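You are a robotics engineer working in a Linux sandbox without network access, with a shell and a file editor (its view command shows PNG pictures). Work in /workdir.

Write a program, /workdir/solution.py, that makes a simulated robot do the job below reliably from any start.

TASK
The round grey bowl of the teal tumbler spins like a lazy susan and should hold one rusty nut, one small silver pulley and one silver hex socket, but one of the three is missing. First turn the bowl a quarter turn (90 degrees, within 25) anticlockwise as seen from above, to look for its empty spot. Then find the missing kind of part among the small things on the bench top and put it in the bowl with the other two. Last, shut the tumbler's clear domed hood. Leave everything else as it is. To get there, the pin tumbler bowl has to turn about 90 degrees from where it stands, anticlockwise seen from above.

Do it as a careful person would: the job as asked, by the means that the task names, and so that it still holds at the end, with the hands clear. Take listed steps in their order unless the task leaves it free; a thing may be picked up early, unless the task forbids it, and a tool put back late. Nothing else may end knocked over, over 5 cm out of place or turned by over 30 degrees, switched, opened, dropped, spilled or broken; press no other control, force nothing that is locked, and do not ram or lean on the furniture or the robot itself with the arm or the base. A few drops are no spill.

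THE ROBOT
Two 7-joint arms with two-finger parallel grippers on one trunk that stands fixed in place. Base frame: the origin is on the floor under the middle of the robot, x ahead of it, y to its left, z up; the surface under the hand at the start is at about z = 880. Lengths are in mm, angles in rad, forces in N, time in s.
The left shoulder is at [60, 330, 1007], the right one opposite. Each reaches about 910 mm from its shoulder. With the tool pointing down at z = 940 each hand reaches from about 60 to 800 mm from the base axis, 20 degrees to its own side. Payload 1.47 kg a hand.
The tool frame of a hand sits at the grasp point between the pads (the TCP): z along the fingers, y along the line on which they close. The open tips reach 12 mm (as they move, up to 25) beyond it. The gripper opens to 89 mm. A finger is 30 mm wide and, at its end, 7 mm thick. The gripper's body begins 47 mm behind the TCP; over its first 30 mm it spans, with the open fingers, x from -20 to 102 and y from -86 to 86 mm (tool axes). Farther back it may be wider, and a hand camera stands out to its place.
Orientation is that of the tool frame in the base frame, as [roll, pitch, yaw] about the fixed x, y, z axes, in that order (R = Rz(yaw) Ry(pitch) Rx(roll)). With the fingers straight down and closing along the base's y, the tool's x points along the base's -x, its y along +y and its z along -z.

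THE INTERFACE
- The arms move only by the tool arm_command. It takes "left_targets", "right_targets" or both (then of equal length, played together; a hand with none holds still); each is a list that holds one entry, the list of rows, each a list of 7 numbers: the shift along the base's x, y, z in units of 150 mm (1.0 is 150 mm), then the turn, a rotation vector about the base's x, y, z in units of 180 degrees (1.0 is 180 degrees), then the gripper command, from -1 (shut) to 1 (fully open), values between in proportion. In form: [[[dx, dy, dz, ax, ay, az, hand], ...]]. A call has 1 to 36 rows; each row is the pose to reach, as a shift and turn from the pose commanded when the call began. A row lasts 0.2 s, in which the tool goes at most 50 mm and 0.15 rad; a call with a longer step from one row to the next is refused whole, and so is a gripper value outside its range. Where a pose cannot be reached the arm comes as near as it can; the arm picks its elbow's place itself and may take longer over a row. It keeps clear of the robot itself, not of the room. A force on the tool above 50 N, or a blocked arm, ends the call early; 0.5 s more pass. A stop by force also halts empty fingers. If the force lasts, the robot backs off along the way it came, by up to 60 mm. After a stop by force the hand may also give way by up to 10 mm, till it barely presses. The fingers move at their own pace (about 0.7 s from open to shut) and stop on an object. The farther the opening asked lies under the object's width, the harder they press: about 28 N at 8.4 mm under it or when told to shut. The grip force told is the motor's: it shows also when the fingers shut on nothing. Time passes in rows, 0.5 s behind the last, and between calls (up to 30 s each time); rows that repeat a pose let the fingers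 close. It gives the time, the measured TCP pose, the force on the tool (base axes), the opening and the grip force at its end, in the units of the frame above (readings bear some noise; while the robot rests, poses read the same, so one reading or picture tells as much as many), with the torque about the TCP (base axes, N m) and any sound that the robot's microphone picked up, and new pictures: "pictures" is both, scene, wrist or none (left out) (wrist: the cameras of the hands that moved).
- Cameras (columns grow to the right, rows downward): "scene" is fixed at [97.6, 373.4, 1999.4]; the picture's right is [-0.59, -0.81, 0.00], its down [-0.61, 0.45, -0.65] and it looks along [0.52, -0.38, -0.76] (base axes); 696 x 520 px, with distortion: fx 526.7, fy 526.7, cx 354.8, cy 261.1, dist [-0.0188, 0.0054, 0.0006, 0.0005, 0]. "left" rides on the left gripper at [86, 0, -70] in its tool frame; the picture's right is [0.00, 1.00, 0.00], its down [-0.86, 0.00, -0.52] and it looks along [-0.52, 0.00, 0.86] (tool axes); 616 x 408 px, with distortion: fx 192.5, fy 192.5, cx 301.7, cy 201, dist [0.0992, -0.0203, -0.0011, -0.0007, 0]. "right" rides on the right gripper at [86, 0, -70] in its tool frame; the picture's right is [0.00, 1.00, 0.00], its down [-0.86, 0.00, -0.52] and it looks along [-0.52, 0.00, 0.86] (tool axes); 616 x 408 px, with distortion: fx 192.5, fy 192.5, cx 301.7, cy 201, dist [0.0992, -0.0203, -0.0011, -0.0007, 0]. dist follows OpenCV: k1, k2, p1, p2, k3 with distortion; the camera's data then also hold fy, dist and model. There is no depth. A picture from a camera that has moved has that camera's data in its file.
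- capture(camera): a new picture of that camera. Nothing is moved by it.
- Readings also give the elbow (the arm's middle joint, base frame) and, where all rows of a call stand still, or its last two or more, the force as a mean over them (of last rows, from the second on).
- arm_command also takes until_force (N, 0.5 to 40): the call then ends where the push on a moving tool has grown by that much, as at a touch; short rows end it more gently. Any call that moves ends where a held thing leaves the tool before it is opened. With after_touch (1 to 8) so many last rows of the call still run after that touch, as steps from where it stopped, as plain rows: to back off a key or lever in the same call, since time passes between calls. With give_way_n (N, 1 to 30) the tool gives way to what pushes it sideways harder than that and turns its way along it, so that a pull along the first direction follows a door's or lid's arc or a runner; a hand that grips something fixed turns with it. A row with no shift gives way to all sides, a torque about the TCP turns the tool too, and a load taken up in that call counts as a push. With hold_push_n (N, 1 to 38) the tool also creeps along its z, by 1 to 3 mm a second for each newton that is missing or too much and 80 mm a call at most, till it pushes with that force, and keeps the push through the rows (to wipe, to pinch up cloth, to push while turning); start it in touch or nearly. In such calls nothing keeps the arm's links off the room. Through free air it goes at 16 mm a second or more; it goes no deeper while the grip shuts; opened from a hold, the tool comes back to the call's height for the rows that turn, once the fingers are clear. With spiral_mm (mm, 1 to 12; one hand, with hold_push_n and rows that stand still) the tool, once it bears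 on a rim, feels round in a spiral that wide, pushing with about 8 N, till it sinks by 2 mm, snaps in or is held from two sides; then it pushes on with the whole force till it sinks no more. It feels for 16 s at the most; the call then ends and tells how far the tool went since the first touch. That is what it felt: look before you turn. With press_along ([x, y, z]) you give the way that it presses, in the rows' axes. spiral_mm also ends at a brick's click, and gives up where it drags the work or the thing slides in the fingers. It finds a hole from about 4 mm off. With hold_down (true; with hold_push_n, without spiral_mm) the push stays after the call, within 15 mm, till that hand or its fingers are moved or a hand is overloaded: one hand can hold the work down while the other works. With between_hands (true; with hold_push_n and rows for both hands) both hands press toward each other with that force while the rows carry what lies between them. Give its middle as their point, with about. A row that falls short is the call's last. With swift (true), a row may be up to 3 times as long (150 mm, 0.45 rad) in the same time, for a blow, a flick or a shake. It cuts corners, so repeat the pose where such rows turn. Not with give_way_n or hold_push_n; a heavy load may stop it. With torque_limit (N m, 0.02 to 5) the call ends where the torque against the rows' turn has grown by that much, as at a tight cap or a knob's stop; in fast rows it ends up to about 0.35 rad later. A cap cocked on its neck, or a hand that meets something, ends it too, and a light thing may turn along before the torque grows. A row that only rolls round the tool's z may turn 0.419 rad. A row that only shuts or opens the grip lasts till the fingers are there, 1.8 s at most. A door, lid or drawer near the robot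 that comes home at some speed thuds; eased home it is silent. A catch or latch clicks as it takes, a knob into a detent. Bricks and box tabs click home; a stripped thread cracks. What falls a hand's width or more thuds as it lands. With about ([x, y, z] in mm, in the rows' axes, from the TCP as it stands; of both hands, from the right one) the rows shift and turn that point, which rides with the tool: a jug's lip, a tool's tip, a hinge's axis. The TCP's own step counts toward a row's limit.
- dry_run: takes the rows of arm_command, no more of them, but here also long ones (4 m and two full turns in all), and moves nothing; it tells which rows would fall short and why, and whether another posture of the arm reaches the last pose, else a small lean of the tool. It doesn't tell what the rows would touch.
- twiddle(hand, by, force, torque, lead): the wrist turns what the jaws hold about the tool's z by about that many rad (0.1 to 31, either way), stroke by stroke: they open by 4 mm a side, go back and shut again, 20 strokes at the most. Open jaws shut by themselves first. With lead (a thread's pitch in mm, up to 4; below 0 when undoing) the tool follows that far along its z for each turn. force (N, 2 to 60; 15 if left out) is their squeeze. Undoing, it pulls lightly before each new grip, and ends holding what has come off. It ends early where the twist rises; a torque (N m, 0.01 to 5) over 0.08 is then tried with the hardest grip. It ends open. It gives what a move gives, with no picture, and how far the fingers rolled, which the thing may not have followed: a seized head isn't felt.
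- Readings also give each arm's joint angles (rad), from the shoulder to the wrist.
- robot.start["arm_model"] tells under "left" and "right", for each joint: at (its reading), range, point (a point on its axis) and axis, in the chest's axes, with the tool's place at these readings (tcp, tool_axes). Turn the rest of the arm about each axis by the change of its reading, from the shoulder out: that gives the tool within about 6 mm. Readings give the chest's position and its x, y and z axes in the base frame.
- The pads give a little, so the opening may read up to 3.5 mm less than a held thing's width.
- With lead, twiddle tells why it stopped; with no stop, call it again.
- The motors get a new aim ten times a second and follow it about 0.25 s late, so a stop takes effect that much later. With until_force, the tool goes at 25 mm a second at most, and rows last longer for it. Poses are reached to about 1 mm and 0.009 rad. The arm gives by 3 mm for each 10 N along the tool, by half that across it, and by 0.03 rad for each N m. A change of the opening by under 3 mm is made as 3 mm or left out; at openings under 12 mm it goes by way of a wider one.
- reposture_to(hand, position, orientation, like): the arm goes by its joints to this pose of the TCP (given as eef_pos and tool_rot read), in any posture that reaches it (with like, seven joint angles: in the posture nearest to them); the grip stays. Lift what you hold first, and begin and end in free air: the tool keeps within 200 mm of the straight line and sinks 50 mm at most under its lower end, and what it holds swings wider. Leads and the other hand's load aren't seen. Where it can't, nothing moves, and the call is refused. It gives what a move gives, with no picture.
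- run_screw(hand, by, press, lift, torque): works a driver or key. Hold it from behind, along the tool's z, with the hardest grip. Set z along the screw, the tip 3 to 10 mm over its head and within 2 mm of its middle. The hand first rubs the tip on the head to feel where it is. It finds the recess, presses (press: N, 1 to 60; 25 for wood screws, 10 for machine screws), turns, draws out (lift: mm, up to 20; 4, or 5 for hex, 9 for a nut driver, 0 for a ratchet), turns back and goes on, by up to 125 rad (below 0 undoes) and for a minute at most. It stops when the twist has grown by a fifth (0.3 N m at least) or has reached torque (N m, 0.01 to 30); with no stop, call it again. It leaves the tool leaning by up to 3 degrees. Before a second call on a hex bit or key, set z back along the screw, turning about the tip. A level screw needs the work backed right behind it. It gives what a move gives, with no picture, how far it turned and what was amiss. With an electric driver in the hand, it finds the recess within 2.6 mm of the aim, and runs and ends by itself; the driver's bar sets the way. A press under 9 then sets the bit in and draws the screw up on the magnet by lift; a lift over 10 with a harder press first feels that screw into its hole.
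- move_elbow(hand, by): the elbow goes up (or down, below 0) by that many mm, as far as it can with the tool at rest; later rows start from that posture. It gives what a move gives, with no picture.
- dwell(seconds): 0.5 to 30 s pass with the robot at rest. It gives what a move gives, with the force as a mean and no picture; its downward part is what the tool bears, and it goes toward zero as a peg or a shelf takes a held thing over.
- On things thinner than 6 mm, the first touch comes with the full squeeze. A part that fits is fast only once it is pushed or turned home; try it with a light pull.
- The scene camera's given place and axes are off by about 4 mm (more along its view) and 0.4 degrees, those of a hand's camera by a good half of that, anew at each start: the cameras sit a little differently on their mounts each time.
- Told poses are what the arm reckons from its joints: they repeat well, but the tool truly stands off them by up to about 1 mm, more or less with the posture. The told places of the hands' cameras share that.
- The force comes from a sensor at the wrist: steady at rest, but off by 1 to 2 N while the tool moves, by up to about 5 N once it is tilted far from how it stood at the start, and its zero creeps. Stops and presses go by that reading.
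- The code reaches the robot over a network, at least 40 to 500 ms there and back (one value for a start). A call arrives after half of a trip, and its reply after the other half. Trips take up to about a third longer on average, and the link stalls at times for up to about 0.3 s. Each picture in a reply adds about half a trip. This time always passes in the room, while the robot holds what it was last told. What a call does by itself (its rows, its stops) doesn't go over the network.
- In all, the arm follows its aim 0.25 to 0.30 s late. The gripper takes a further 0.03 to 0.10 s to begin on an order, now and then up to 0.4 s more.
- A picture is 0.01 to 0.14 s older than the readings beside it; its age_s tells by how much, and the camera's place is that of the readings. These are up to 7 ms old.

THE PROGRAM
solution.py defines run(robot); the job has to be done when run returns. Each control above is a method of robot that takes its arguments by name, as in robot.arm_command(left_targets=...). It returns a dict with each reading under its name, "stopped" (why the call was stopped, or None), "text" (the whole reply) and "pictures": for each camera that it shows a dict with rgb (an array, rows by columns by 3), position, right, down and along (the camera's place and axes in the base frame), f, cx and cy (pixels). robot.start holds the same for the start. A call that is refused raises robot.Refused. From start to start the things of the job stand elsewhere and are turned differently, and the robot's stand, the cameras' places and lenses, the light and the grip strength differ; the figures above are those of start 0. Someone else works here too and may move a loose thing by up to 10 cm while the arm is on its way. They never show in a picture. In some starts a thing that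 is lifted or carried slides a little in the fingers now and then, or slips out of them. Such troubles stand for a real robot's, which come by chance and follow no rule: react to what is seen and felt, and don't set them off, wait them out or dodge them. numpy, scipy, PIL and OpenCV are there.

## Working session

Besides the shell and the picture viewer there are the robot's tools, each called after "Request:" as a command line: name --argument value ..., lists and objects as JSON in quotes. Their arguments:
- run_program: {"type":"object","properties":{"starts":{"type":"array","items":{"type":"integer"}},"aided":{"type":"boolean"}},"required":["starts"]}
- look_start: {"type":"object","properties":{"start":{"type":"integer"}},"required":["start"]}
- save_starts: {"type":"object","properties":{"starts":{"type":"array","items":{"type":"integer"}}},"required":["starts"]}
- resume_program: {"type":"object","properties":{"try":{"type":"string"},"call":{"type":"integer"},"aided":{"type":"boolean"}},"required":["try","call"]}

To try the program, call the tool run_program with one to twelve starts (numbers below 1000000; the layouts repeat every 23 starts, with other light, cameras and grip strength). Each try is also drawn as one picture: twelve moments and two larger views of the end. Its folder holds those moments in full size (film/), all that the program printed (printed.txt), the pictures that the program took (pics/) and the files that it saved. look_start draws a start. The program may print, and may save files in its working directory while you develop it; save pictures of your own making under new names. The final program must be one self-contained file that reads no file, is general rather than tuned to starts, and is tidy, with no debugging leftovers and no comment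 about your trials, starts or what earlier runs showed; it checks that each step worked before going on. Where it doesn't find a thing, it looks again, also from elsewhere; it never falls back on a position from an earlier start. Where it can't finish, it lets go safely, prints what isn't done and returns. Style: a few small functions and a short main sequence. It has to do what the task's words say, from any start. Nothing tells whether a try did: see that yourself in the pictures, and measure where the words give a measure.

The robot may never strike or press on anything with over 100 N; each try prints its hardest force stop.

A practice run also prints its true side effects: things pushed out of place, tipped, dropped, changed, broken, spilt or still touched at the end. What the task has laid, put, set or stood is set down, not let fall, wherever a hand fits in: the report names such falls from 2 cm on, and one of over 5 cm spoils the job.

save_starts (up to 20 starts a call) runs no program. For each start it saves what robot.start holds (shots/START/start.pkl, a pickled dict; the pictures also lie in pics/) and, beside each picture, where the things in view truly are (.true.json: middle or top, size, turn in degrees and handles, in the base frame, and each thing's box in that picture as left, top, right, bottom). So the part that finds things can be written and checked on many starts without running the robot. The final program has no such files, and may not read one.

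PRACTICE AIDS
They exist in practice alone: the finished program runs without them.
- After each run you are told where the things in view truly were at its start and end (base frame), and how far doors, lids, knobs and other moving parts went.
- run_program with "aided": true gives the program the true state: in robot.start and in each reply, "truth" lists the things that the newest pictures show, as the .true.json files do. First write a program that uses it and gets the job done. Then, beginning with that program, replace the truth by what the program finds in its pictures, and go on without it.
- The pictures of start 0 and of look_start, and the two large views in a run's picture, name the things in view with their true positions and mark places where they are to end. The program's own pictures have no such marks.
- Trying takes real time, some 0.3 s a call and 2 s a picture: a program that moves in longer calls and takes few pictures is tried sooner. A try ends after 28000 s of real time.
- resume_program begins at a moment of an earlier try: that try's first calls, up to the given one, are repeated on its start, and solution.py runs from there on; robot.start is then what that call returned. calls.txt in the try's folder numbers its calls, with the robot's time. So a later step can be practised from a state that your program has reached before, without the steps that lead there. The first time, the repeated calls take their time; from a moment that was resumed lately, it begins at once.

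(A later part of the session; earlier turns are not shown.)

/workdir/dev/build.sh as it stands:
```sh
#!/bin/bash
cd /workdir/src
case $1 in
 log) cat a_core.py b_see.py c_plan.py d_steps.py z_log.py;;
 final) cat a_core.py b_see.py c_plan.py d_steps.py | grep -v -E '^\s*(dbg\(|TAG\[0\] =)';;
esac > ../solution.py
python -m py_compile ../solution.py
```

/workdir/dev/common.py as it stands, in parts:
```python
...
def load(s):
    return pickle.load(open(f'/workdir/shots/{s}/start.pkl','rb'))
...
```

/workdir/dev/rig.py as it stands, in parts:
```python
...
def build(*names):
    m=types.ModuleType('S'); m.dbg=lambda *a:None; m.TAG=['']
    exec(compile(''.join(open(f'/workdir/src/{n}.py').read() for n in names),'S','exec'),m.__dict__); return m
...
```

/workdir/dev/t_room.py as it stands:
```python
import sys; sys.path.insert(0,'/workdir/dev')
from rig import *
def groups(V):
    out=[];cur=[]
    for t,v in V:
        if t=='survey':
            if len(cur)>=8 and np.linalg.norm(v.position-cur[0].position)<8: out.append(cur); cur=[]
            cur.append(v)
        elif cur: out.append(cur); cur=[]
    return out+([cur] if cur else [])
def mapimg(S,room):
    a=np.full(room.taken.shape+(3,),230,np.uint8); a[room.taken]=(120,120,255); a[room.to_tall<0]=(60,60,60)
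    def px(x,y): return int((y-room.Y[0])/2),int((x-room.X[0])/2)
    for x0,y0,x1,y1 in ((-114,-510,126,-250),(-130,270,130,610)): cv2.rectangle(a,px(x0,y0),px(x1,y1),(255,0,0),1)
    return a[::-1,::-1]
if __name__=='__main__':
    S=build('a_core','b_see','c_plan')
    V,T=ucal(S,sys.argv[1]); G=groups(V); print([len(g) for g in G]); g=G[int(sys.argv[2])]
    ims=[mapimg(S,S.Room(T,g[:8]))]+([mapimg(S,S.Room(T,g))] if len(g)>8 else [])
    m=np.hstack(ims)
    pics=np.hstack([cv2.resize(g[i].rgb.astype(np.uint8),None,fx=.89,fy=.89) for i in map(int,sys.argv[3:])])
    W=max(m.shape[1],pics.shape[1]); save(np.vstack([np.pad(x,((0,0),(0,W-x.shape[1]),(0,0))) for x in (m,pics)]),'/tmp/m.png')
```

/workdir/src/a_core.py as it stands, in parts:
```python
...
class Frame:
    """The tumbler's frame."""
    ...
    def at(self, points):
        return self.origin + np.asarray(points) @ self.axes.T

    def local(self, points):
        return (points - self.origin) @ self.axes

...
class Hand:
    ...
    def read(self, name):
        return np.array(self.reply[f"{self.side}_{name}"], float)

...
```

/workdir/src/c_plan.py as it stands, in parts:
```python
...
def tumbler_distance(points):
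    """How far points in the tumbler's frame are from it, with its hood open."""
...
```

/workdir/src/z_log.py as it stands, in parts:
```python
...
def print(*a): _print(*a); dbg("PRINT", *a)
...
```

```bash
cd /workdir && cat > dev/forearm.py <<'E'
import sys,os,pickle,numpy as np
sys.path.insert(0,'/workdir/dev')
from t_room import build
from scipy.spatial.transform import Rotation as R
np.set_printoptions(precision=2,suppress=True,linewidth=200)
S=build('a_core','b_see','c_plan')
def chain(model,q):
    J=model['joints'] if 'joints' in model else None
    P=np.array(model['point'],float); A=np.array(model['axis'],float); at=np.array(model['at'])
    for i in range(7):
        r=R.from_rotvec(A[i]*(q[i]-at[i])); P[i+1:]=P[i]+r.apply(P[i+1:]-P[i]) if i<6 else P[i+1:]
        if i<6: A[i+1:]=r.apply(A[i+1:])
    return P,A
for run in sorted(r for r in os.listdir('runs') if r[:3] in sys.argv[1:]):
    if not os.path.exists(f'runs/{run}/log.pkl'): continue
    log=pickle.load(open(f'runs/{run}/log.pkl','rb')); m=log[0]['arm_model']['left']; chest=np.array(log[0]['chest position'])
    n=open(f'runs/{run}/notes.txt').read().split('\nbowl [')[1]; x,y=map(float,n.split(']')[0].split()); T=S.Frame(x,y,0)
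    out=[]
    for i,e in enumerate(log):
        if e['call']=='arm_command' and e['tag']=='other':
            P,A=chain(m,e['left_joint angles']); P+=chest
            seg=np.linspace(e['left_elbow'],P[5],15); d=S.tumbler_distance(T.local(seg))
            out.append((d.min(),i,np.argmax(-d),e['left_joint angles'],np.round(e['left_elbow'])))
    out.sort(key=lambda o:o[0]); print(run,[(round(o[0]),o[1],int(o[2])) for o in out[:6]],out[0][3],out[0][4])
E
python dev/forearm.py 011 012 017 018 019 021
```

```text
011_start100 [(148, 91, 14), (148, 92, 14), (153, 90, 14), (174, 89, 14), (176, 93, 14), (327, 88, 14)] [0.7, 0.501, -0.326, 1.309, 0.159, 1.185, -0.003] [ 212.  224. 1240.]
011_start112 [(78, 83, 14), (78, 84, 14), (96, 85, 14), (96, 82, 14), (252, 400, 14), (252, 135, 14)] [0.581, 1.009, -0.005, 1.007, -1.066, 0.436, 1.312] [ 291.  179. 1119.]
012_start104 [(151, 194, 14), (151, 195, 14), (157, 193, 14), (195, 192, 14), (195, 196, 14), (204, 86, 14)] [0.641, 0.414, -0.326, 1.44, 0.159, 1.136, -0.124] [ 201.  246. 1255.]
012_start107 [(151, 147, 14), (151, 148, 14), (155, 146, 14), (191, 89, 14), (191, 90, 14), (192, 141, 14)] [0.278, 0.155, 0.066, 1.763, 0.003, 1.049, -0.077] [ 152.  300. 1288.]
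012_start108 [(151, 203, 14), (151, 204, 14), (156, 202, 14), (194, 205, 14), (194, 201, 14), (211, 89, 14)] [0.744, 0.171, -0.436, 1.787, 0.103, 1.026, -0.145] [ 146.  281. 1288.]
012_start111 [(150, 95, 14), (150, 96, 14), (156, 94, 14), (194, 93, 14), (195, 97, 14), (335, 98, 14)] [0.442, 0.161, -0.108, 1.766, 0.035, 1.044, -0.098] [ 151.  293. 1288.]
012_start114 [(112, 84, 14), (112, 85, 14), (124, 83, 14), (125, 86, 14), (151, 196, 14), (151, 197, 14)] [1.3, 0.805, -0.853, 1.847, -0.738, -0.634, 1.082] [ 161.  114. 1185.]
012_start115 [(152, 463, 14), (152, 464, 14), (157, 462, 14), (190, 89, 14), (190, 90, 14), (195, 461, 14)] [0.52, 0.166, -0.195, 1.761, 0.054, 1.045, -0.112] [ 151.  290. 1287.]
012_start120 [(78, 88, 14), (78, 87, 14), (94, 86, 14), (95, 89, 14), (147, 93, 14), (147, 94, 14)] [0.621, 0.848, 0.164, 0.965, -0.304, 1.314, 1.468] [ 262.  175. 1162.]
012_start135 [(86, 83, 14), (86, 84, 14), (107, 82, 14), (107, 85, 14), (156, 141, 14), (156, 142, 14)] [0.641, 1.063, -0.117, 0.874, -0.464, 0.539, 0.801] [ 289.  167. 1104.]
017_start230 [(94, 95, 14), (94, 96, 14), (127, 97, 14), (127, 94, 14), (152, 102, 14), (152, 103, 14)] [0.297, 0.668, 0.534, 1.342, -0.527, 1.241, 1.719] [ 260.  241. 1209.]
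017_start235 [(82, 93, 14), (82, 94, 14), (114, 95, 14), (114, 92, 14), (148, 100, 14), (148, 101, 14)] [0.609, 0.855, 0.206, 0.956, -0.339, 1.328, 1.489] [ 263.  175. 1161.]
017_start237 [(156, 95, 14), (156, 96, 14), (162, 94, 14), (199, 93, 14), (199, 97, 14), (230, 88, 14)] [0.642, 0.637, -0.463, 1.129, 0.302, 1.26, -0.173] [ 244.  222. 1215.]
017_start242 [(152, 158, 14), (152, 159, 14), (157, 157, 14), (195, 156, 14), (195, 160, 14), (203, 93, 14)] [0.675, 0.415, -0.37, 1.443, 0.175, 1.133, -0.131] [ 199.  243. 1255.]
017_start250 [(83, 89, 14), (83, 90, 14), (83, 91, 14), (115, 88, 14), (127, 143, 14), (127, 142, 14)] [0.585, 1.033, -0.003, 0.944, -0.831, 0.497, 1.086] [ 292.  176. 1112.]
017_start252 [(114, 91, 14), (114, 90, 14), (149, 157, 14), (149, 158, 14), (154, 156, 14), (154, 92, 14)] [3.063, -0.874, -2.091, 1.67, -1.353, 0.506, 0.759] [ 304.  304. 1175.]
018_start250 [(150, 108, 14), (150, 109, 14), (154, 107, 14), (173, 50, 14), (194, 110, 14), (195, 106, 14)] [0.49, 0.611, -0.211, 1.134, 0.141, 1.237, -0.126] [ 250.  241. 1218.]
019_start23 [(99, 67, 14), (99, 68, 14), (121, 179, 14), (121, 180, 14), (123, 236, 14), (123, 235, 14)] [0.333, 0.639, 0.478, 1.372, -0.485, 1.22, 1.707] [ 252.  238. 1214.]
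019_start30 [(111, 174, 14), (111, 175, 14), (121, 469, 14), (131, 176, 14), (133, 173, 14), (137, 468, 14)] [3.068, -0.77, -2.351, 1.656, -1.056, 0.127, 0.463] [ 292.  310. 1192.]
019_start35 [(203, 64, 14), (203, 65, 14), (203, 66, 14), (222, 113, 14), (222, 112, 14), (241, 63, 14)] [0.845, 0.497, -0.075, 1.618, -0.209, 0.735, 0.674] [ 186.  194. 1239.]
019_start46 [(97, 68, 14), (97, 69, 14), (97, 67, 14), (115, 123, 14), (115, 124, 14), (126, 706, 14)] [0.272, 0.66, 0.576, 1.37, -0.548, 1.239, 1.742] [ 259.  245. 1212.]
021_start30 [(66, 364, 14), (67, 408, 14), (81, 363, 14), (82, 407, 14), (103, 213, 14), (106, 824, 14)] [3.068, -1.138, -2.032, 1.29, -1.272, 0.571, 0.768] [ 338.  303. 1109.]
021_start35 [(60, 729, 14), (74, 728, 14), (97, 727, 14), (107, 680, 14), (107, 681, 14), (124, 324, 14)] [0.482, 1.047, 0.286, 0.948, -1.386, 0.778, 0.901] [ 300.  188. 1110.]
```

```bash
cd /workdir && bash dev/build.sh final && grep -n -E "dbg|TAG|open\(|pickle|truth" solution.py; awk 'length>120' solution.py | wc -l; wc -l solution.py; python -m pyflakes solution.py 2>&1 | head; cp solution.py old/final_a.py; md5sum solution.py
```

```text
0
924 solution.py
python3.13: No module named pyflakes
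3429ab5db6a940385b493ee9611d7edd  solution.py
```

Request:
run_program --starts '[276,277,278,279,280,281,282,283,284,285,286,287]'

```text
start 276: the program ran to its end; ended at 497 s after 309 calls; force stops 0; side effects: none; picture: runs/022_start276/film.png
truly, at the start (base frame, mm): pin tumbler bowl middle [614.0, 130.0, 988.0], turned to -0.0 degrees (shut 0.0, open 360.0); sixteen millimeter hex socket middle [581.0, -27.0, 897.0], turned -98.0 degrees; pin tumbler bowl floor top [614.0, 130.0, 976.0], turned -90.0 degrees; pin tumbler hood middle [716.0, 130.0, 1227.0], turned to 110.0 degrees (shut 0.0, open 110.0); paint shaker lid middle [609.0, -250.0, 1124.0], turned to -0.0 degrees (shut 0.0, open 110.0); settled yellow quart paint can middle [375.0, -450.0, 941.0], turned -90.0 degrees; powder coat oven door middle [485.0, 570.0, 1068.0], turned to -0.0 degrees (shut 0.0, open 85.0); paint shaker timer dial middle [491.0, -332.0, 924.0], turned to 0.0 degrees (shut 0.0, open 120.0); powder coat oven timer dial middle [481.0, 448.0, 924.0], turned to 0.0 degrees (shut 0.0, open 120.0); paint shaker cradle middle [614.0, -250.0, 998.0], slid to -0.0 (shut -30.0, open 30.0); lead screw coupler middle [508.0, 300.0, 892.0], turned 90.0 degrees; pin tumbler start button middle [506.0, 190.0, 905.0], slid to -0.0 (shut 0.0, open 3.0); paint shaker start button middle [496.0, -170.0, 905.0], slid to -0.0 (shut 0.0, open 3.0); belt pulley middle [584.0, 130.0, 984.0], turned 90.0 degrees; powder coat oven heat dial middle [481.0, 570.0, 924.0], turned to 0.0 degrees (shut 0.0, open 120.0); paint shaker middle [620.0, -250.0, 1000.0], turned -90.0 degrees
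truly, at the end (base frame, mm): pin tumbler bowl middle [614.0, 130.0, 988.0], turned to 89.6 degrees (shut 0.0, open 360.0); pin tumbler bowl floor top [614.0, 130.0, 976.0], turned 0.0 degrees; pin tumbler hood middle [716.0, 130.0, 1227.0], turned to 110.0 degrees (shut 0.0, open 110.0); pin tumbler timer dial middle [501.0, 68.0, 924.0], turned to 0.0 degrees (shut 0.0, open 120.0); belt pulley middle [614.0, 100.0, 984.0], turned 180.0 degrees; pin tumbler start button middle [506.0, 190.0, 905.0], slid to -0.0 (shut 0.0, open 3.0); pin tumbler middle [620.0, 130.0, 990.0], turned -90.0 degrees; lead screw coupler middle [508.0, 300.0, 892.0], turned 90.0 degrees; settled yellow quart paint can middle [375.0, -450.0, 941.0], turned -90.0 degrees; frothy silicone cup middle [365.0, -730.0, 920.0], turned 90.0 degrees; powder coat oven timer dial middle [481.0, 448.0, 924.0], turned to 0.0 degrees (shut 0.0, open 120.0); paint shaker start button middle [496.0, -170.0, 905.0], slid to -0.0 (shut 0.0, open 3.0)
truly, parts that move: pin tumbler bowl turns from 0 (shut) to 360 (open) degrees: -0 at the start, -0 to 89.6 on the way, 89.6 at the end; pin tumbler hood turns from 0 (shut) to 110 (open) degrees: 110 at the start, 110 to 110 on the way, 110 at the end; paint shaker lid turns from 0 (shut) to 110 (open) degrees: -0 at the start, -0 to -0 on the way, -0 at the end; powder coat oven door turns from 0 (shut) to 85 (open) degrees: -0 at the start, -0 to -0 on the way, -0 at the end; paint shaker timer dial turns from 0 (shut) to 120 (open) degrees: 0 at the start, 0 to 0 on the way, 0 at the end; powder coat oven timer dial turns from 0 (shut) to 120 (open) degrees: 0 at the start, 0 to 0 on the way, 0 at the end; paint shaker cradle slides from -30 (shut) to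 30 (open) mm: -0 at the start, -0 to -0 on the way, -0 at the end; pin tumbler start button slides from 0 (shut) to 3 (open) mm: -0 at the start, -0 to -0 on the way, -0 at the end
Trying again: the hex socket did not come with the hand
Trying again: the part slipped out
Not done: adding the missing part, shutting the hood (no hex socket is to be seen on the bench)

start 277: the program ran to its end; ended at 270 s after 168 calls; force stops 0; side effects: none; picture: runs/022_start277/film.png
truly, at the start (base frame, mm): pin tumbler bowl middle [614.0, 130.0, 988.0], turned to -0.0 degrees (shut 0.0, open 360.0); sixteen millimeter hex socket middle [317.0, -24.0, 897.0], turned -134.0 degrees; pin tumbler bowl floor top [614.0, 130.0, 976.0], turned -90.0 degrees; pin tumbler hood middle [716.0, 130.0, 1227.0], turned to 110.0 degrees (shut 0.0, open 110.0); paint shaker lid middle [609.0, -250.0, 1124.0], turned to -0.0 degrees (shut 0.0, open 110.0); settled yellow quart paint can middle [375.0, -450.0, 941.0], turned -90.0 degrees; powder coat oven door middle [485.0, 570.0, 1068.0], turned to -0.0 degrees (shut 0.0, open 85.0); paint shaker timer dial middle [491.0, -332.0, 924.0], turned to 0.0 degrees (shut 0.0, open 120.0); powder coat oven timer dial middle [481.0, 448.0, 924.0], turned to 0.0 degrees (shut 0.0, open 120.0); paint shaker cradle middle [614.0, -250.0, 998.0], slid to -0.0 (shut -30.0, open 30.0); lead screw coupler middle [508.0, 300.0, 892.0], turned 90.0 degrees; pin tumbler start button middle [506.0, 190.0, 905.0], slid to -0.0 (shut 0.0, open 3.0); paint shaker start button middle [496.0, -170.0, 905.0], slid to -0.0 (shut 0.0, open 3.0); powder coat oven heat dial middle [481.0, 570.0, 924.0], turned to 0.0 degrees (shut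 0.0, open 120.0); paint shaker middle [620.0, -250.0, 1000.0], turned -90.0 degrees; pin tumbler timer dial middle [501.0, 68.0, 924.0], turned to 0.0 degrees (shut 0.0, open 120.0)
truly, at the end (base frame, mm): pin tumbler bowl middle [614.0, 130.0, 988.0], turned to 90.5 degrees (shut 0.0, open 360.0); sixteen millimeter hex socket middle [593.0, 137.0, 993.0], turned -130.0 degrees; pin tumbler bowl floor top [614.0, 130.0, 976.0], turned 1.0 degrees; pin tumbler hood middle [602.0, 130.0, 1054.0], turned to -0.0 degrees (shut 0.0, open 110.0); settled yellow quart paint can middle [375.0, -450.0, 941.0], turned -90.0 degrees; belt pulley middle [614.0, 100.0, 984.0], turned -179.0 degrees; pin tumbler timer dial middle [501.0, 68.0, 924.0], turned to 0.0 degrees (shut 0.0, open 120.0); frothy silicone cup middle [365.0, -730.0, 920.0], turned 90.0 degrees; pin tumbler start button middle [506.0, 190.0, 905.0], slid to -0.0 (shut 0.0, open 3.0)
truly, parts that move: pin tumbler bowl turns from 0 (shut) to 360 (open) degrees: -0 at the start, -0 to 90.7 on the way, 90.5 at the end; pin tumbler hood turns from 0 (shut) to 110 (open) degrees: 110 at the start, -0 to 110 on the way, -0 at the end; paint shaker lid turns from 0 (shut) to 110 (open) degrees: -0 at the start, -0 to -0 on the way, -0 at the end; powder coat oven door turns from 0 (shut) to 85 (open) degrees: -0 at the start, -0 to -0 on the way, -0 at the end; paint shaker timer dial turns from 0 (shut) to 120 (open) degrees: 0 at the start, 0 to 0 on the way, 0 at the end; powder coat oven timer dial turns from 0 (shut) to 120 (open) degrees: 0 at the start, 0 to 0 on the way, 0 at the end; paint shaker cradle slides from -30 (shut) to 30 (open) mm: -0 at the start, -0 to -0 on the way, -0 at the end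; pin tumbler start button slides from 0 (shut) to 3 (open) mm: -0 at the start, -0 to -0 on the way, -0 at the end

start 278: the program ran to its end; ended at 268 s after 163 calls; force stops 0; side effects: none; picture: runs/022_start278/film.png
truly, at the start (base frame, mm): pin tumbler bowl middle [664.0, 130.0, 988.0], turned to -0.0 degrees (shut 0.0, open 360.0); sixteen millimeter hex socket middle [431.0, -46.0, 897.0], turned 10.0 degrees; pin tumbler bowl floor top [664.0, 130.0, 976.0], turned -90.0 degrees; pin tumbler hood middle [766.0, 130.0, 1227.0], turned to 110.0 degrees (shut 0.0, open 110.0); settled yellow quart paint can middle [425.0, -450.0, 941.0], turned -90.0 degrees; powder coat oven door middle [535.0, 570.0, 1068.0], turned to -0.0 degrees (shut 0.0, open 85.0); paint shaker lid middle [659.0, -250.0, 1124.0], turned to -0.0 degrees (shut 0.0, open 110.0); paint shaker timer dial middle [541.0, -332.0, 924.0], turned to 0.0 degrees (shut 0.0, open 120.0); powder coat oven timer dial middle [531.0, 448.0, 924.0], turned to 0.0 degrees (shut 0.0, open 120.0); lead screw coupler middle [558.0, 300.0, 892.0], turned 90.0 degrees; paint shaker cradle middle [664.0, -250.0, 998.0], slid to -0.0 (shut -30.0, open 30.0); pin tumbler start button middle [556.0, 190.0, 905.0], slid to -0.0 (shut 0.0, open 3.0); paint shaker start button middle [546.0, -170.0, 905.0], slid to -0.0 (shut 0.0, open 3.0); powder coat oven heat dial middle [531.0, 570.0, 924.0], turned to 0.0 degrees (shut 0.0, open 120.0); belt pulley middle [634.0, 130.0, 984.0], turned 90.0 degrees
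truly, at the end (base frame, mm): pin tumbler bowl middle [664.0, 130.0, 988.0], turned to 87.9 degrees (shut 0.0, open 360.0); sixteen millimeter hex socket middle [641.0, 140.0, 993.0], turned 2.0 degrees; pin tumbler bowl floor top [664.0, 130.0, 976.0], turned -2.0 degrees; pin tumbler hood middle [652.0, 130.0, 1054.0], turned to -0.0 degrees (shut 0.0, open 110.0); settled yellow quart paint can middle [425.0, -450.0, 941.0], turned -90.0 degrees; belt pulley middle [663.0, 100.0, 984.0], turned 178.0 degrees; pin tumbler timer dial middle [551.0, 68.0, 924.0], turned to 0.0 degrees (shut 0.0, open 120.0); frothy silicone cup middle [415.0, -730.0, 920.0], turned 90.0 degrees; pin tumbler start button middle [556.0, 190.0, 905.0], slid to -0.0 (shut 0.0, open 3.0)
truly, parts that move: pin tumbler bowl turns from 0 (shut) to 360 (open) degrees: -0 at the start, -0.4 to 88 on the way, 87.9 at the end; pin tumbler hood turns from 0 (shut) to 110 (open) degrees: 110 at the start, -0 to 110 on the way, -0 at the end; powder coat oven door turns from 0 (shut) to 85 (open) degrees: -0 at the start, -0 to -0 on the way, -0 at the end; paint shaker lid turns from 0 (shut) to 110 (open) degrees: -0 at the start, -0 to -0 on the way, -0 at the end; paint shaker timer dial turns from 0 (shut) to 120 (open) degrees: 0 at the start, 0 to 0 on the way, 0 at the end; powder coat oven timer dial turns from 0 (shut) to 120 (open) degrees: 0 at the start, 0 to 0 on the way, 0 at the end; paint shaker cradle slides from -30 (shut) to 30 (open) mm: -0 at the start, -0 to -0 on the way, -0 at the end; pin tumbler start button slides from 0 (shut) to 3 (open) mm: -0 at the start, -0 to -0 on the way, -0 at the end

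start 279: the program ran to its end; ended at 324 s after 168 calls; force stops 0; side effects: none; picture: runs/022_start279/film.png
truly, at the start (base frame, mm): pin tumbler bowl middle [614.0, 130.0, 988.0], turned to -0.0 degrees (shut 0.0, open 360.0); sixteen millimeter hex socket middle [397.0, -139.0, 897.0], turned -30.0 degrees; pin tumbler bowl floor top [614.0, 130.0, 976.0], turned -90.0 degrees; pin tumbler hood middle [716.0, 130.0, 1227.0], turned to 110.0 degrees (shut 0.0, open 110.0); paint shaker lid middle [609.0, -250.0, 1124.0], turned to -0.0 degrees (shut 0.0, open 110.0); settled yellow quart paint can middle [375.0, -450.0, 941.0], turned -90.0 degrees; powder coat oven door middle [485.0, 570.0, 1068.0], turned to -0.0 degrees (shut 0.0, open 85.0); paint shaker timer dial middle [491.0, -332.0, 924.0], turned to 0.0 degrees (shut 0.0, open 120.0); powder coat oven timer dial middle [481.0, 448.0, 924.0], turned to 0.0 degrees (shut 0.0, open 120.0); paint shaker cradle middle [614.0, -250.0, 998.0], slid to -0.0 (shut -30.0, open 30.0); lead screw coupler middle [508.0, 300.0, 892.0], turned 90.0 degrees; pin tumbler start button middle [506.0, 190.0, 905.0], slid to -0.0 (shut 0.0, open 3.0); paint shaker start button middle [496.0, -170.0, 905.0], slid to -0.0 (shut 0.0, open 3.0); belt pulley middle [584.0, 130.0, 984.0], turned 90.0 degrees; powder coat oven heat dial middle [481.0, 570.0, 924.0], turned to 0.0 degrees (shut 0.0, open 120.0); paint shaker middle [620.0, -250.0, 1000.0], turned -90.0 degrees
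truly, at the end (base frame, mm): pin tumbler bowl middle [614.0, 130.0, 988.0], turned to 86.7 degrees (shut 0.0, open 360.0); sixteen millimeter hex socket middle [591.0, 142.0, 993.0], turned -112.0 degrees; pin tumbler hood middle [602.0, 130.0, 1054.0], turned to -0.0 degrees (shut 0.0, open 110.0); settled yellow quart paint can middle [375.0, -450.0, 941.0], turned -90.0 degrees; frothy silicone cup middle [365.0, -730.0, 920.0], turned 90.0 degrees; belt pulley middle [612.0, 100.0, 984.0], turned 177.0 degrees; pin tumbler timer dial middle [501.0, 68.0, 924.0], turned to 0.0 degrees (shut 0.0, open 120.0); pin tumbler start button middle [506.0, 190.0, 905.0], slid to -0.0 (shut 0.0, open 3.0)
truly, parts that move: pin tumbler bowl turns from 0 (shut) to 360 (open) degrees: -0 at the start, -1.4 to 86.7 on the way, 86.7 at the end; pin tumbler hood turns from 0 (shut) to 110 (open) degrees: 110 at the start, -0 to 110 on the way, -0 at the end; paint shaker lid turns from 0 (shut) to 110 (open) degrees: -0 at the start, -0 to -0 on the way, -0 at the end; powder coat oven door turns from 0 (shut) to 85 (open) degrees: -0 at the start, -0 to -0 on the way, -0 at the end; paint shaker timer dial turns from 0 (shut) to 120 (open) degrees: 0 at the start, 0 to 0 on the way, 0 at the end; powder coat oven timer dial turns from 0 (shut) to 120 (open) degrees: 0 at the start, 0 to 0 on the way, 0 at the end; paint shaker cradle slides from -30 (shut) to 30 (open) mm: -0 at the start, -0 to -0 on the way, -0 at the end; pin tumbler start button slides from 0 (shut) to 3 (open) mm: -0 at the start, -0 to -0 on the way, -0 at the end

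start 280: the program ran to its end; ended at 317 s after 168 calls; force stops 0; side effects: none; picture: runs/022_start280/film.png
truly, at the start (base frame, mm): pin tumbler bowl middle [614.0, 130.0, 988.0], turned to -0.0 degrees (shut 0.0, open 360.0); sixteen millimeter hex socket middle [328.0, -90.0, 897.0], turned -138.0 degrees; pin tumbler bowl floor top [614.0, 130.0, 976.0], turned -90.0 degrees; pin tumbler hood middle [716.0, 130.0, 1227.0], turned to 110.0 degrees (shut 0.0, open 110.0); paint shaker lid middle [609.0, -250.0, 1124.0], turned to -0.0 degrees (shut 0.0, open 110.0); settled yellow quart paint can middle [375.0, -450.0, 941.0], turned -90.0 degrees; powder coat oven door middle [485.0, 570.0, 1068.0], turned to -0.0 degrees (shut 0.0, open 85.0); paint shaker timer dial middle [491.0, -332.0, 924.0], turned to 0.0 degrees (shut 0.0, open 120.0); powder coat oven timer dial middle [481.0, 448.0, 924.0], turned to 0.0 degrees (shut 0.0, open 120.0); paint shaker cradle middle [614.0, -250.0, 998.0], slid to -0.0 (shut -30.0, open 30.0); lead screw coupler middle [508.0, 300.0, 892.0], turned 90.0 degrees; pin tumbler start button middle [506.0, 190.0, 905.0], slid to -0.0 (shut 0.0, open 3.0); paint shaker start button middle [496.0, -170.0, 905.0], slid to -0.0 (shut 0.0, open 3.0); belt pulley middle [584.0, 130.0, 984.0], turned 90.0 degrees; powder coat oven heat dial middle [481.0, 570.0, 924.0], turned to 0.0 degrees (shut 0.0, open 120.0); paint shaker middle [620.0, -250.0, 1000.0], turned -90.0 degrees
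truly, at the end (base frame, mm): pin tumbler bowl middle [614.0, 130.0, 988.0], turned to 89.3 degrees (shut 0.0, open 360.0); sixteen millimeter hex socket middle [595.0, 137.0, 993.0], turned -65.0 degrees; pin tumbler hood middle [602.0, 130.0, 1054.0], turned to -0.0 degrees (shut 0.0, open 110.0); settled yellow quart paint can middle [375.0, -450.0, 941.0], turned -90.0 degrees; frothy silicone cup middle [365.0, -730.0, 920.0], turned 90.0 degrees; belt pulley middle [614.0, 100.0, 984.0], turned 179.0 degrees; pin tumbler timer dial middle [501.0, 68.0, 924.0], turned to 0.0 degrees (shut 0.0, open 120.0); pin tumbler start button middle [506.0, 190.0, 905.0], slid to -0.0 (shut 0.0, open 3.0)
truly, parts that move: pin tumbler bowl turns from 0 (shut) to 360 (open) degrees: -0 at the start, -0.2 to 89.8 on the way, 89.3 at the end; pin tumbler hood turns from 0 (shut) to 110 (open) degrees: 110 at the start, -0 to 110 on the way, -0 at the end; paint shaker lid turns from 0 (shut) to 110 (open) degrees: -0 at the start, -0 to -0 on the way, -0 at the end; powder coat oven door turns from 0 (shut) to 85 (open) degrees: -0 at the start, -0 to -0 on the way, -0 at the end; paint shaker timer dial turns from 0 (shut) to 120 (open) degrees: 0 at the start, 0 to 0 on the way, 0 at the end; powder coat oven timer dial turns from 0 (shut) to 120 (open) degrees: 0 at the start, 0 to 0 on the way, 0 at the end; paint shaker cradle slides from -30 (shut) to 30 (open) mm: -0 at the start, -0 to -0 on the way, -0 at the end; pin tumbler start button slides from 0 (shut) to 3 (open) mm: -0 at the start, -0 to -0 on the way, -0 at the end

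start 281: the program ran to its end; ended at 301 s after 166 calls; force stops 0; side effects: none; picture: runs/022_start281/film.png
truly, at the start (base frame, mm): pin tumbler bowl middle [614.0, 80.0, 988.0], turned to -0.0 degrees (shut 0.0, open 360.0); sixteen millimeter hex socket middle [610.0, -86.0, 897.0], turned -57.0 degrees; pin tumbler bowl floor top [614.0, 80.0, 976.0], turned -90.0 degrees; pin tumbler hood middle [716.0, 80.0, 1227.0], turned to 110.0 degrees (shut 0.0, open 110.0); powder coat oven door middle [485.0, 520.0, 1068.0], turned to -0.0 degrees (shut 0.0, open 85.0); paint shaker lid middle [609.0, -300.0, 1124.0], turned to -0.0 degrees (shut 0.0, open 110.0); settled yellow quart paint can middle [375.0, -500.0, 941.0], turned -90.0 degrees; powder coat oven timer dial middle [481.0, 398.0, 924.0], turned to 0.0 degrees (shut 0.0, open 120.0); paint shaker timer dial middle [491.0, -382.0, 924.0], turned to 0.0 degrees (shut 0.0, open 120.0); paint shaker cradle middle [614.0, -300.0, 998.0], slid to -0.0 (shut -30.0, open 30.0); paint shaker start button middle [496.0, -220.0, 905.0], slid to -0.0 (shut 0.0, open 3.0); lead screw coupler middle [508.0, 250.0, 892.0], turned 90.0 degrees; powder coat oven heat dial middle [481.0, 520.0, 924.0], turned to 0.0 degrees (shut 0.0, open 120.0); paint shaker middle [620.0, -300.0, 1000.0], turned -90.0 degrees; pin tumbler start button middle [506.0, 140.0, 905.0], slid to -0.0 (shut 0.0, open 3.0); belt pulley middle [584.0, 80.0, 984.0], turned 90.0 degrees
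truly, at the end (base frame, mm): pin tumbler bowl middle [614.0, 80.0, 988.0], turned to 90.4 degrees (shut 0.0, open 360.0); sixteen millimeter hex socket middle [593.0, 90.0, 993.0], turned -117.0 degrees; pin tumbler hood middle [602.0, 80.0, 1054.0], turned to -0.0 degrees (shut 0.0, open 110.0); settled yellow quart paint can middle [375.0, -500.0, 941.0], turned -90.0 degrees; belt pulley middle [614.0, 50.0, 984.0], turned -180.0 degrees; pin tumbler timer dial middle [501.0, 18.0, 924.0], turned to 0.0 degrees (shut 0.0, open 120.0); frothy silicone cup middle [365.0, -780.0, 920.0], turned 90.0 degrees; pin tumbler start button middle [506.0, 140.0, 905.0], slid to -0.0 (shut 0.0, open 3.0)
truly, parts that move: pin tumbler bowl turns from 0 (shut) to 360 (open) degrees: -0 at the start, -0.2 to 90.5 on the way, 90.4 at the end; pin tumbler hood turns from 0 (shut) to 110 (open) degrees: 110 at the start, -0 to 110 on the way, -0 at the end; powder coat oven door turns from 0 (shut) to 85 (open) degrees: -0 at the start, -0 to -0 on the way, -0 at the end; paint shaker lid turns from 0 (shut) to 110 (open) degrees: -0 at the start, -0 to -0 on the way, -0 at the end; powder coat oven timer dial turns from 0 (shut) to 120 (open) degrees: 0 at the start, 0 to 0 on the way, 0 at the end; paint shaker timer dial turns from 0 (shut) to 120 (open) degrees: 0 at the start, 0 to 0 on the way, 0 at the end; paint shaker cradle slides from -30 (shut) to 30 (open) mm: -0 at the start, -0 to -0 on the way, -0 at the end; paint shaker start button slides from 0 (shut) to 3 (open) mm: -0 at the start, -0 to -0 on the way, -0 at the end

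start 282: the program ran to its end; ended at 389 s after 213 calls; force stops 0; side effects: none; picture: runs/022_start282/film.png
truly, at the start (base frame, mm): pin tumbler bowl middle [714.0, 130.0, 988.0], turned to -0.0 degrees (shut 0.0, open 360.0); sixteen millimeter hex socket middle [431.0, -140.0, 897.0], turned 7.0 degrees; pin tumbler bowl floor top [714.0, 130.0, 976.0], turned -90.0 degrees; pin tumbler hood middle [816.0, 130.0, 1227.0], turned to 110.0 degrees (shut 0.0, open 110.0); settled yellow quart paint can middle [475.0, -450.0, 941.0], turned -90.0 degrees; powder coat oven door middle [585.0, 570.0, 1068.0], turned to -0.0 degrees (shut 0.0, open 85.0); paint shaker timer dial middle [591.0, -332.0, 924.0], turned to 0.0 degrees (shut 0.0, open 120.0); paint shaker lid middle [709.0, -250.0, 1124.0], turned to -0.0 degrees (shut 0.0, open 110.0); powder coat oven timer dial middle [581.0, 448.0, 924.0], turned to 0.0 degrees (shut 0.0, open 120.0); lead screw coupler middle [608.0, 300.0, 892.0], turned 90.0 degrees
truly, at the end (base frame, mm): pin tumbler bowl middle [714.0, 130.0, 988.0], turned to 90.5 degrees (shut 0.0, open 360.0); sixteen millimeter hex socket middle [692.0, 141.0, 993.0], turned 23.0 degrees; pin tumbler bowl floor top [714.0, 130.0, 976.0], turned 0.0 degrees; pin tumbler hood middle [702.0, 130.0, 1054.0], turned to -0.0 degrees (shut 0.0, open 110.0); belt pulley middle [714.0, 100.0, 984.0], turned -180.0 degrees; pin tumbler timer dial middle [601.0, 68.0, 924.0], turned to 0.0 degrees (shut 0.0, open 120.0); pin tumbler start button middle [606.0, 190.0, 905.0], slid to -0.0 (shut 0.0, open 3.0); settled yellow quart paint can middle [475.0, -450.0, 941.0], turned -90.0 degrees
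truly, parts that move: pin tumbler bowl turns from 0 (shut) to 360 (open) degrees: -0 at the start, -0 to 90.5 on the way, 90.5 at the end; pin tumbler hood turns from 0 (shut) to 110 (open) degrees: 110 at the start, -0 to 110 on the way, -0 at the end; powder coat oven door turns from 0 (shut) to 85 (open) degrees: -0 at the start, -0 to -0 on the way, -0 at the end; paint shaker timer dial turns from 0 (shut) to 120 (open) degrees: 0 at the start, 0 to 0 on the way, 0 at the end; paint shaker lid turns from 0 (shut) to 110 (open) degrees: -0 at the start, -0 to -0 on the way, -0 at the end; powder coat oven timer dial turns from 0 (shut) to 120 (open) degrees: 0 at the start, 0 to 0 on the way, 0 at the end; pin tumbler start button slides from 0 (shut) to 3 (open) mm: -0 at the start, -0 to -0 on the way, -0 at the end; pin tumbler timer dial turns from 0 (shut) to 120 (open) degrees: 0 at the start, 0 to 0 on the way, 0 at the end
Trying again: the hex socket did not come with the hand

start 283: the program ran to its end; ended at 331 s after 208 calls; force stops 0; side effects: none; picture: runs/022_start283/film.png
truly, at the start (base frame, mm): pin tumbler bowl middle [714.0, 80.0, 988.0], turned to -0.0 degrees (shut 0.0, open 360.0); sixteen millimeter hex socket middle [529.0, -11.0, 897.0], turned 152.0 degrees; pin tumbler bowl floor top [714.0, 80.0, 976.0], turned -90.0 degrees; pin tumbler hood middle [816.0, 80.0, 1227.0], turned to 110.0 degrees (shut 0.0, open 110.0); powder coat oven door middle [585.0, 520.0, 1068.0], turned to -0.0 degrees (shut 0.0, open 85.0); settled yellow quart paint can middle [475.0, -500.0, 941.0], turned -90.0 degrees; paint shaker lid middle [709.0, -300.0, 1124.0], turned to -0.0 degrees (shut 0.0, open 110.0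); powder coat oven timer dial middle [581.0, 398.0, 924.0], turned to 0.0 degrees (shut 0.0, open 120.0); paint shaker timer dial middle [591.0, -382.0, 924.0], turned to 0.0 degrees (shut 0.0, open 120.0); paint shaker start button middle [596.0, -220.0, 905.0], slid to -0.0 (shut 0.0, open 3.0); powder coat oven heat dial middle [581.0, 520.0, 924.0], turned to 0.0 degrees (shut 0.0, open 120.0); lead screw coupler middle [608.0, 250.0, 892.0], turned 90.0 degrees
truly, at the end (base frame, mm): pin tumbler bowl middle [714.0, 80.0, 988.0], turned to 89.4 degrees (shut 0.0, open 360.0); sixteen millimeter hex socket middle [692.0, 90.0, 993.0], turned 153.0 degrees; pin tumbler bowl floor top [714.0, 80.0, 976.0], turned -1.0 degrees; pin tumbler hood middle [702.0, 80.0, 1054.0], turned to -0.0 degrees (shut 0.0, open 110.0); belt pulley middle [714.0, 50.0, 984.0], turned 179.0 degrees; pin tumbler timer dial middle [601.0, 18.0, 924.0], turned to 0.0 degrees (shut 0.0, open 120.0); settled yellow quart paint can middle [475.0, -500.0, 941.0], turned -90.0 degrees; pin tumbler start button middle [606.0, 140.0, 905.0], slid to -0.0 (shut 0.0, open 3.0)
truly, parts that move: pin tumbler bowl turns from 0 (shut) to 360 (open) degrees: -0 at the start, -0 to 89.4 on the way, 89.4 at the end; pin tumbler hood turns from 0 (shut) to 110 (open) degrees: 110 at the start, -0 to 110 on the way, -0 at the end; powder coat oven door turns from 0 (shut) to 85 (open) degrees: -0 at the start, -0 to -0 on the way, -0 at the end; paint shaker lid turns from 0 (shut) to 110 (open) degrees: -0 at the start, -0 to -0 on the way, -0 at the end; powder coat oven timer dial turns from 0 (shut) to 120 (open) degrees: 0 at the start, 0 to 0 on the way, 0 at the end; paint shaker timer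 dial turns from 0 (shut) to 120 (open) degrees: 0 at the start, 0 to 0 on the way, 0 at the end; paint shaker start button slides from 0 (shut) to 3 (open) mm: -0 at the start, -0 to -0 on the way, -0 at the end; powder coat oven heat dial turns from 0 (shut) to 120 (open) degrees: 0 at the start, 0 to 0 on the way, 0 at the end
Trying again: the hex socket did not come with the hand

start 284: the program ran to its end; ended at 295 s after 160 calls; force stops 0; side effects: none; picture: runs/022_start284/film.png
truly, at the start (base frame, mm): pin tumbler bowl middle [664.0, 30.0, 988.0], turned to -0.0 degrees (shut 0.0, open 360.0); sixteen millimeter hex socket middle [371.0, -300.0, 897.0], turned 143.0 degrees; pin tumbler bowl floor top [664.0, 30.0, 976.0], turned -90.0 degrees; pin tumbler hood middle [766.0, 30.0, 1227.0], turned to 110.0 degrees (shut 0.0, open 110.0); powder coat oven door middle [535.0, 470.0, 1068.0], turned to -0.0 degrees (shut 0.0, open 85.0); paint shaker lid middle [659.0, -350.0, 1124.0], turned to -0.0 degrees (shut 0.0, open 110.0); powder coat oven timer dial middle [531.0, 348.0, 924.0], turned to 0.0 degrees (shut 0.0, open 120.0); settled yellow quart paint can middle [425.0, -550.0, 941.0], turned -90.0 degrees; paint shaker timer dial middle [541.0, -432.0, 924.0], turned to 0.0 degrees (shut 0.0, open 120.0); powder coat oven heat dial middle [531.0, 470.0, 924.0], turned to 0.0 degrees (shut 0.0, open 120.0); paint shaker start button middle [546.0, -270.0, 905.0], slid to -0.0 (shut 0.0, open 3.0); paint shaker cradle middle [664.0, -350.0, 998.0], slid to -0.0 (shut -30.0, open 30.0); lead screw coupler middle [558.0, 200.0, 892.0], turned 90.0 degrees; paint shaker middle [670.0, -350.0, 1000.0], turned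 -90.0 degrees
truly, at the end (base frame, mm): pin tumbler bowl middle [664.0, 30.0, 988.0], turned to 91.4 degrees (shut 0.0, open 360.0); sixteen millimeter hex socket middle [641.0, 40.0, 993.0], turned 176.0 degrees; pin tumbler hood middle [652.0, 30.0, 1054.0], turned to -0.0 degrees (shut 0.0, open 110.0); settled yellow quart paint can middle [425.0, -550.0, 941.0], turned -90.0 degrees; belt pulley middle [665.0, 0.0, 984.0], turned -179.0 degrees; pin tumbler timer dial middle [551.0, -32.0, 924.0], turned to 0.0 degrees (shut 0.0, open 120.0); pin tumbler start button middle [556.0, 90.0, 905.0], slid to -0.0 (shut 0.0, open 3.0)
truly, parts that move: pin tumbler bowl turns from 0 (shut) to 360 (open) degrees: -0 at the start, -0.8 to 91.4 on the way, 91.4 at the end; pin tumbler hood turns from 0 (shut) to 110 (open) degrees: 110 at the start, -0 to 110 on the way, -0 at the end; powder coat oven door turns from 0 (shut) to 85 (open) degrees: -0 at the start, -0 to -0 on the way, -0 at the end; paint shaker lid turns from 0 (shut) to 110 (open) degrees: -0 at the start, -0 to -0 on the way, -0 at the end; powder coat oven timer dial turns from 0 (shut) to 120 (open) degrees: 0 at the start, 0 to 0 on the way, 0 at the end; paint shaker timer dial turns from 0 (shut) to 120 (open) degrees: 0 at the start, 0 to 0 on the way, 0 at the end; powder coat oven heat dial turns from 0 (shut) to 120 (open) degrees: 0 at the start, 0 to 0 on the way, 0 at the end; paint shaker start button slides from 0 (shut) to 3 (open) mm: -0 at the start, -0 to -0 on the way, -0 at the end

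start 285: the program ran to its end; ended at 470 s after 289 calls; force stops 0; side effects: none; picture: runs/022_start285/film.png
truly, at the start (base frame, mm): pin tumbler bowl middle [664.0, 180.0, 988.0], turned to -0.0 degrees (shut 0.0, open 360.0); sixteen millimeter hex socket middle [496.0, -188.0, 897.0], turned -122.0 degrees; pin tumbler bowl floor top [664.0, 180.0, 976.0], turned -90.0 degrees; pin tumbler hood middle [766.0, 180.0, 1227.0], turned to 110.0 degrees (shut 0.0, open 110.0); settled yellow quart paint can middle [425.0, -400.0, 941.0], turned -90.0 degrees; paint shaker lid middle [659.0, -200.0, 1124.0], turned to -0.0 degrees (shut 0.0, open 110.0); paint shaker timer dial middle [541.0, -282.0, 924.0], turned to 0.0 degrees (shut 0.0, open 120.0); powder coat oven door middle [535.0, 620.0, 1068.0], turned to -0.0 degrees (shut 0.0, open 85.0); powder coat oven timer dial middle [531.0, 498.0, 924.0], turned to 0.0 degrees (shut 0.0, open 120.0); pin tumbler start button middle [556.0, 240.0, 905.0], slid to -0.0 (shut 0.0, open 3.0); lead screw coupler middle [558.0, 350.0, 892.0], turned 90.0 degrees; belt pulley middle [634.0, 180.0, 984.0], turned 90.0 degrees; paint shaker cradle middle [664.0, -200.0, 998.0], slid to -0.0 (shut -30.0, open 30.0); pin tumbler timer dial middle [551.0, 118.0, 924.0], turned to 0.0 degrees (shut 0.0, open 120.0); paint shaker start button middle [546.0, -120.0, 905.0], slid to -0.0 (shut 0.0, open 3.0)
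truly, at the end (base frame, mm): pin tumbler bowl middle [664.0, 180.0, 988.0], turned to 89.6 degrees (shut 0.0, open 360.0); sixteen millimeter hex socket middle [643.0, 192.0, 993.0], turned -103.0 degrees; pin tumbler bowl floor top [664.0, 180.0, 976.0], turned 0.0 degrees; pin tumbler hood middle [652.0, 180.0, 1054.0], turned to -0.0 degrees (shut 0.0, open 110.0); belt pulley middle [664.0, 150.0, 984.0], turned 180.0 degrees; pin tumbler timer dial middle [551.0, 118.0, 924.0], turned to 0.0 degrees (shut 0.0, open 120.0); frothy silicone cup middle [415.0, -680.0, 920.0], turned 90.0 degrees; settled yellow quart paint can middle [425.0, -400.0, 941.0], turned -90.0 degrees; pin tumbler start button middle [556.0, 240.0, 905.0], slid to -0.0 (shut 0.0, open 3.0)
truly, parts that move: pin tumbler bowl turns from 0 (shut) to 360 (open) degrees: -0 at the start, -0 to 90.2 on the way, 89.6 at the end; pin tumbler hood turns from 0 (shut) to 110 (open) degrees: 110 at the start, -0 to 110 on the way, -0 at the end; paint shaker lid turns from 0 (shut) to 110 (open) degrees: -0 at the start, -0 to -0 on the way, -0 at the end; paint shaker timer dial turns from 0 (shut) to 120 (open) degrees: 0 at the start, 0 to 0 on the way, 0 at the end; powder coat oven door turns from 0 (shut) to 85 (open) degrees: -0 at the start, -0 to -0 on the way, -0 at the end; powder coat oven timer dial turns from 0 (shut) to 120 (open) degrees: 0 at the start, 0 to 0 on the way, 0 at the end; pin tumbler start button slides from 0 (shut) to 3 (open) mm: -0 at the start, -0 to -0 on the way, -0 at the end; paint shaker cradle slides from -30 (shut) to 30 (open) mm: -0 at the start, -0 to -0 on the way, -0 at the end
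Trying again: the part slipped out

start 286: the program ran to its end; ended at 312 s after 168 calls; force stops 0; side effects: none; picture: runs/022_start286/film.png
truly, at the start (base frame, mm): pin tumbler bowl middle [614.0, 130.0, 988.0], turned to -0.0 degrees (shut 0.0, open 360.0); sixteen millimeter hex socket middle [346.0, -118.0, 897.0], turned 94.0 degrees; pin tumbler bowl floor top [614.0, 130.0, 976.0], turned -90.0 degrees; pin tumbler hood middle [716.0, 130.0, 1227.0], turned to 110.0 degrees (shut 0.0, open 110.0); paint shaker lid middle [609.0, -250.0, 1124.0], turned to -0.0 degrees (shut 0.0, open 110.0); settled yellow quart paint can middle [375.0, -450.0, 941.0], turned -90.0 degrees; powder coat oven door middle [485.0, 570.0, 1068.0], turned to -0.0 degrees (shut 0.0, open 85.0); paint shaker timer dial middle [491.0, -332.0, 924.0], turned to 0.0 degrees (shut 0.0, open 120.0); powder coat oven timer dial middle [481.0, 448.0, 924.0], turned to 0.0 degrees (shut 0.0, open 120.0); paint shaker cradle middle [614.0, -250.0, 998.0], slid to -0.0 (shut -30.0, open 30.0); lead screw coupler middle [508.0, 300.0, 892.0], turned 90.0 degrees; pin tumbler start button middle [506.0, 190.0, 905.0], slid to -0.0 (shut 0.0, open 3.0); paint shaker start button middle [496.0, -170.0, 905.0], slid to -0.0 (shut 0.0, open 3.0); belt pulley middle [584.0, 130.0, 984.0], turned 90.0 degrees; powder coat oven heat dial middle [481.0, 570.0, 924.0], turned to 0.0 degrees (shut 0.0, open 120.0); paint shaker middle [620.0, -250.0, 1000.0], turned -90.0 degrees
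truly, at the end (base frame, mm): pin tumbler bowl middle [614.0, 130.0, 988.0], turned to 88.8 degrees (shut 0.0, open 360.0); sixteen millimeter hex socket middle [590.0, 137.0, 993.0], turned 100.0 degrees; pin tumbler bowl floor top [614.0, 130.0, 976.0], turned -1.0 degrees; pin tumbler hood middle [602.0, 130.0, 1054.0], turned to -0.0 degrees (shut 0.0, open 110.0); settled yellow quart paint can middle [375.0, -450.0, 941.0], turned -90.0 degrees; frothy silicone cup middle [365.0, -730.0, 920.0], turned 90.0 degrees; belt pulley middle [613.0, 100.0, 984.0], turned 179.0 degrees; pin tumbler timer dial middle [501.0, 68.0, 924.0], turned to 0.0 degrees (shut 0.0, open 120.0); pin tumbler start button middle [506.0, 190.0, 905.0], slid to -0.0 (shut 0.0, open 3.0)
truly, parts that move: pin tumbler bowl turns from 0 (shut) to 360 (open) degrees: -0 at the start, -0.5 to 88.8 on the way, 88.8 at the end; pin tumbler hood turns from 0 (shut) to 110 (open) degrees: 110 at the start, -0 to 110 on the way, -0 at the end; paint shaker lid turns from 0 (shut) to 110 (open) degrees: -0 at the start, -0 to -0 on the way, -0 at the end; powder coat oven door turns from 0 (shut) to 85 (open) degrees: -0 at the start, -0 to -0 on the way, -0 at the end; paint shaker timer dial turns from 0 (shut) to 120 (open) degrees: 0 at the start, 0 to 0 on the way, 0 at the end; powder coat oven timer dial turns from 0 (shut) to 120 (open) degrees: 0 at the start, 0 to 0 on the way, 0 at the end; paint shaker cradle slides from -30 (shut) to 30 (open) mm: -0 at the start, -0 to -0 on the way, -0 at the end; pin tumbler start button slides from 0 (shut) to 3 (open) mm: -0 at the start, -0 to -0 on the way, -0 at the end

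start 287: the program ran to its end; ended at 318 s after 157 calls; force stops 0; side effects: none; picture: runs/022_start287/film.png
truly, at the start (base frame, mm): pin tumbler bowl middle [714.0, 130.0, 988.0], turned to -0.0 degrees (shut 0.0, open 360.0); sixteen millimeter hex socket middle [508.0, 77.0, 897.0], turned 77.0 degrees; pin tumbler bowl floor top [714.0, 130.0, 976.0], turned -90.0 degrees; pin tumbler hood middle [816.0, 130.0, 1227.0], turned to 110.0 degrees (shut 0.0, open 110.0); settled yellow quart paint can middle [475.0, -450.0, 941.0], turned -90.0 degrees; powder coat oven door middle [585.0, 570.0, 1068.0], turned to -0.0 degrees (shut 0.0, open 85.0); paint shaker timer dial middle [591.0, -332.0, 924.0], turned to 0.0 degrees (shut 0.0, open 120.0); paint shaker lid middle [709.0, -250.0, 1124.0], turned to -0.0 degrees (shut 0.0, open 110.0); powder coat oven timer dial middle [581.0, 448.0, 924.0], turned to 0.0 degrees (shut 0.0, open 120.0); lead screw coupler middle [608.0, 300.0, 892.0], turned 90.0 degrees
truly, at the end (base frame, mm): pin tumbler bowl middle [714.0, 130.0, 988.0], turned to 90.6 degrees (shut 0.0, open 360.0); sixteen millimeter hex socket middle [696.0, 140.0, 993.0], turned 91.0 degrees; pin tumbler bowl floor top [714.0, 130.0, 976.0], turned 1.0 degrees; pin tumbler hood middle [703.0, 130.0, 1054.0], turned to -0.0 degrees (shut 0.0, open 110.0); belt pulley middle [714.0, 100.0, 984.0], turned -179.0 degrees; pin tumbler timer dial middle [601.0, 68.0, 924.0], turned to 0.0 degrees (shut 0.0, open 120.0); pin tumbler start button middle [606.0, 190.0, 905.0], slid to -0.0 (shut 0.0, open 3.0); settled yellow quart paint can middle [475.0, -450.0, 941.0], turned -90.0 degrees
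truly, parts that move: pin tumbler bowl turns from 0 (shut) to 360 (open) degrees: -0 at the start, -0 to 90.6 on the way, 90.6 at the end; pin tumbler hood turns from 0 (shut) to 110 (open) degrees: 110 at the start, -0 to 110 on the way, -0 at the end; powder coat oven door turns from 0 (shut) to 85 (open) degrees: -0 at the start, -0 to -0 on the way, -0 at the end; paint shaker timer dial turns from 0 (shut) to 120 (open) degrees: 0 at the start, 0 to 0 on the way, 0 at the end; paint shaker lid turns from 0 (shut) to 110 (open) degrees: -0 at the start, -0 to -0 on the way, -0 at the end; powder coat oven timer dial turns from 0 (shut) to 120 (open) degrees: 0 at the start, 0 to 0 on the way, 0 at the end; pin tumbler start button slides from 0 (shut) to 3 (open) mm: -0 at the start, -0 to -0 on the way, -0 at the end; pin tumbler timer dial turns from 0 (shut) to 120 (open) degrees: 0 at the start, 0 to 0 on the way, 0 at the end
```

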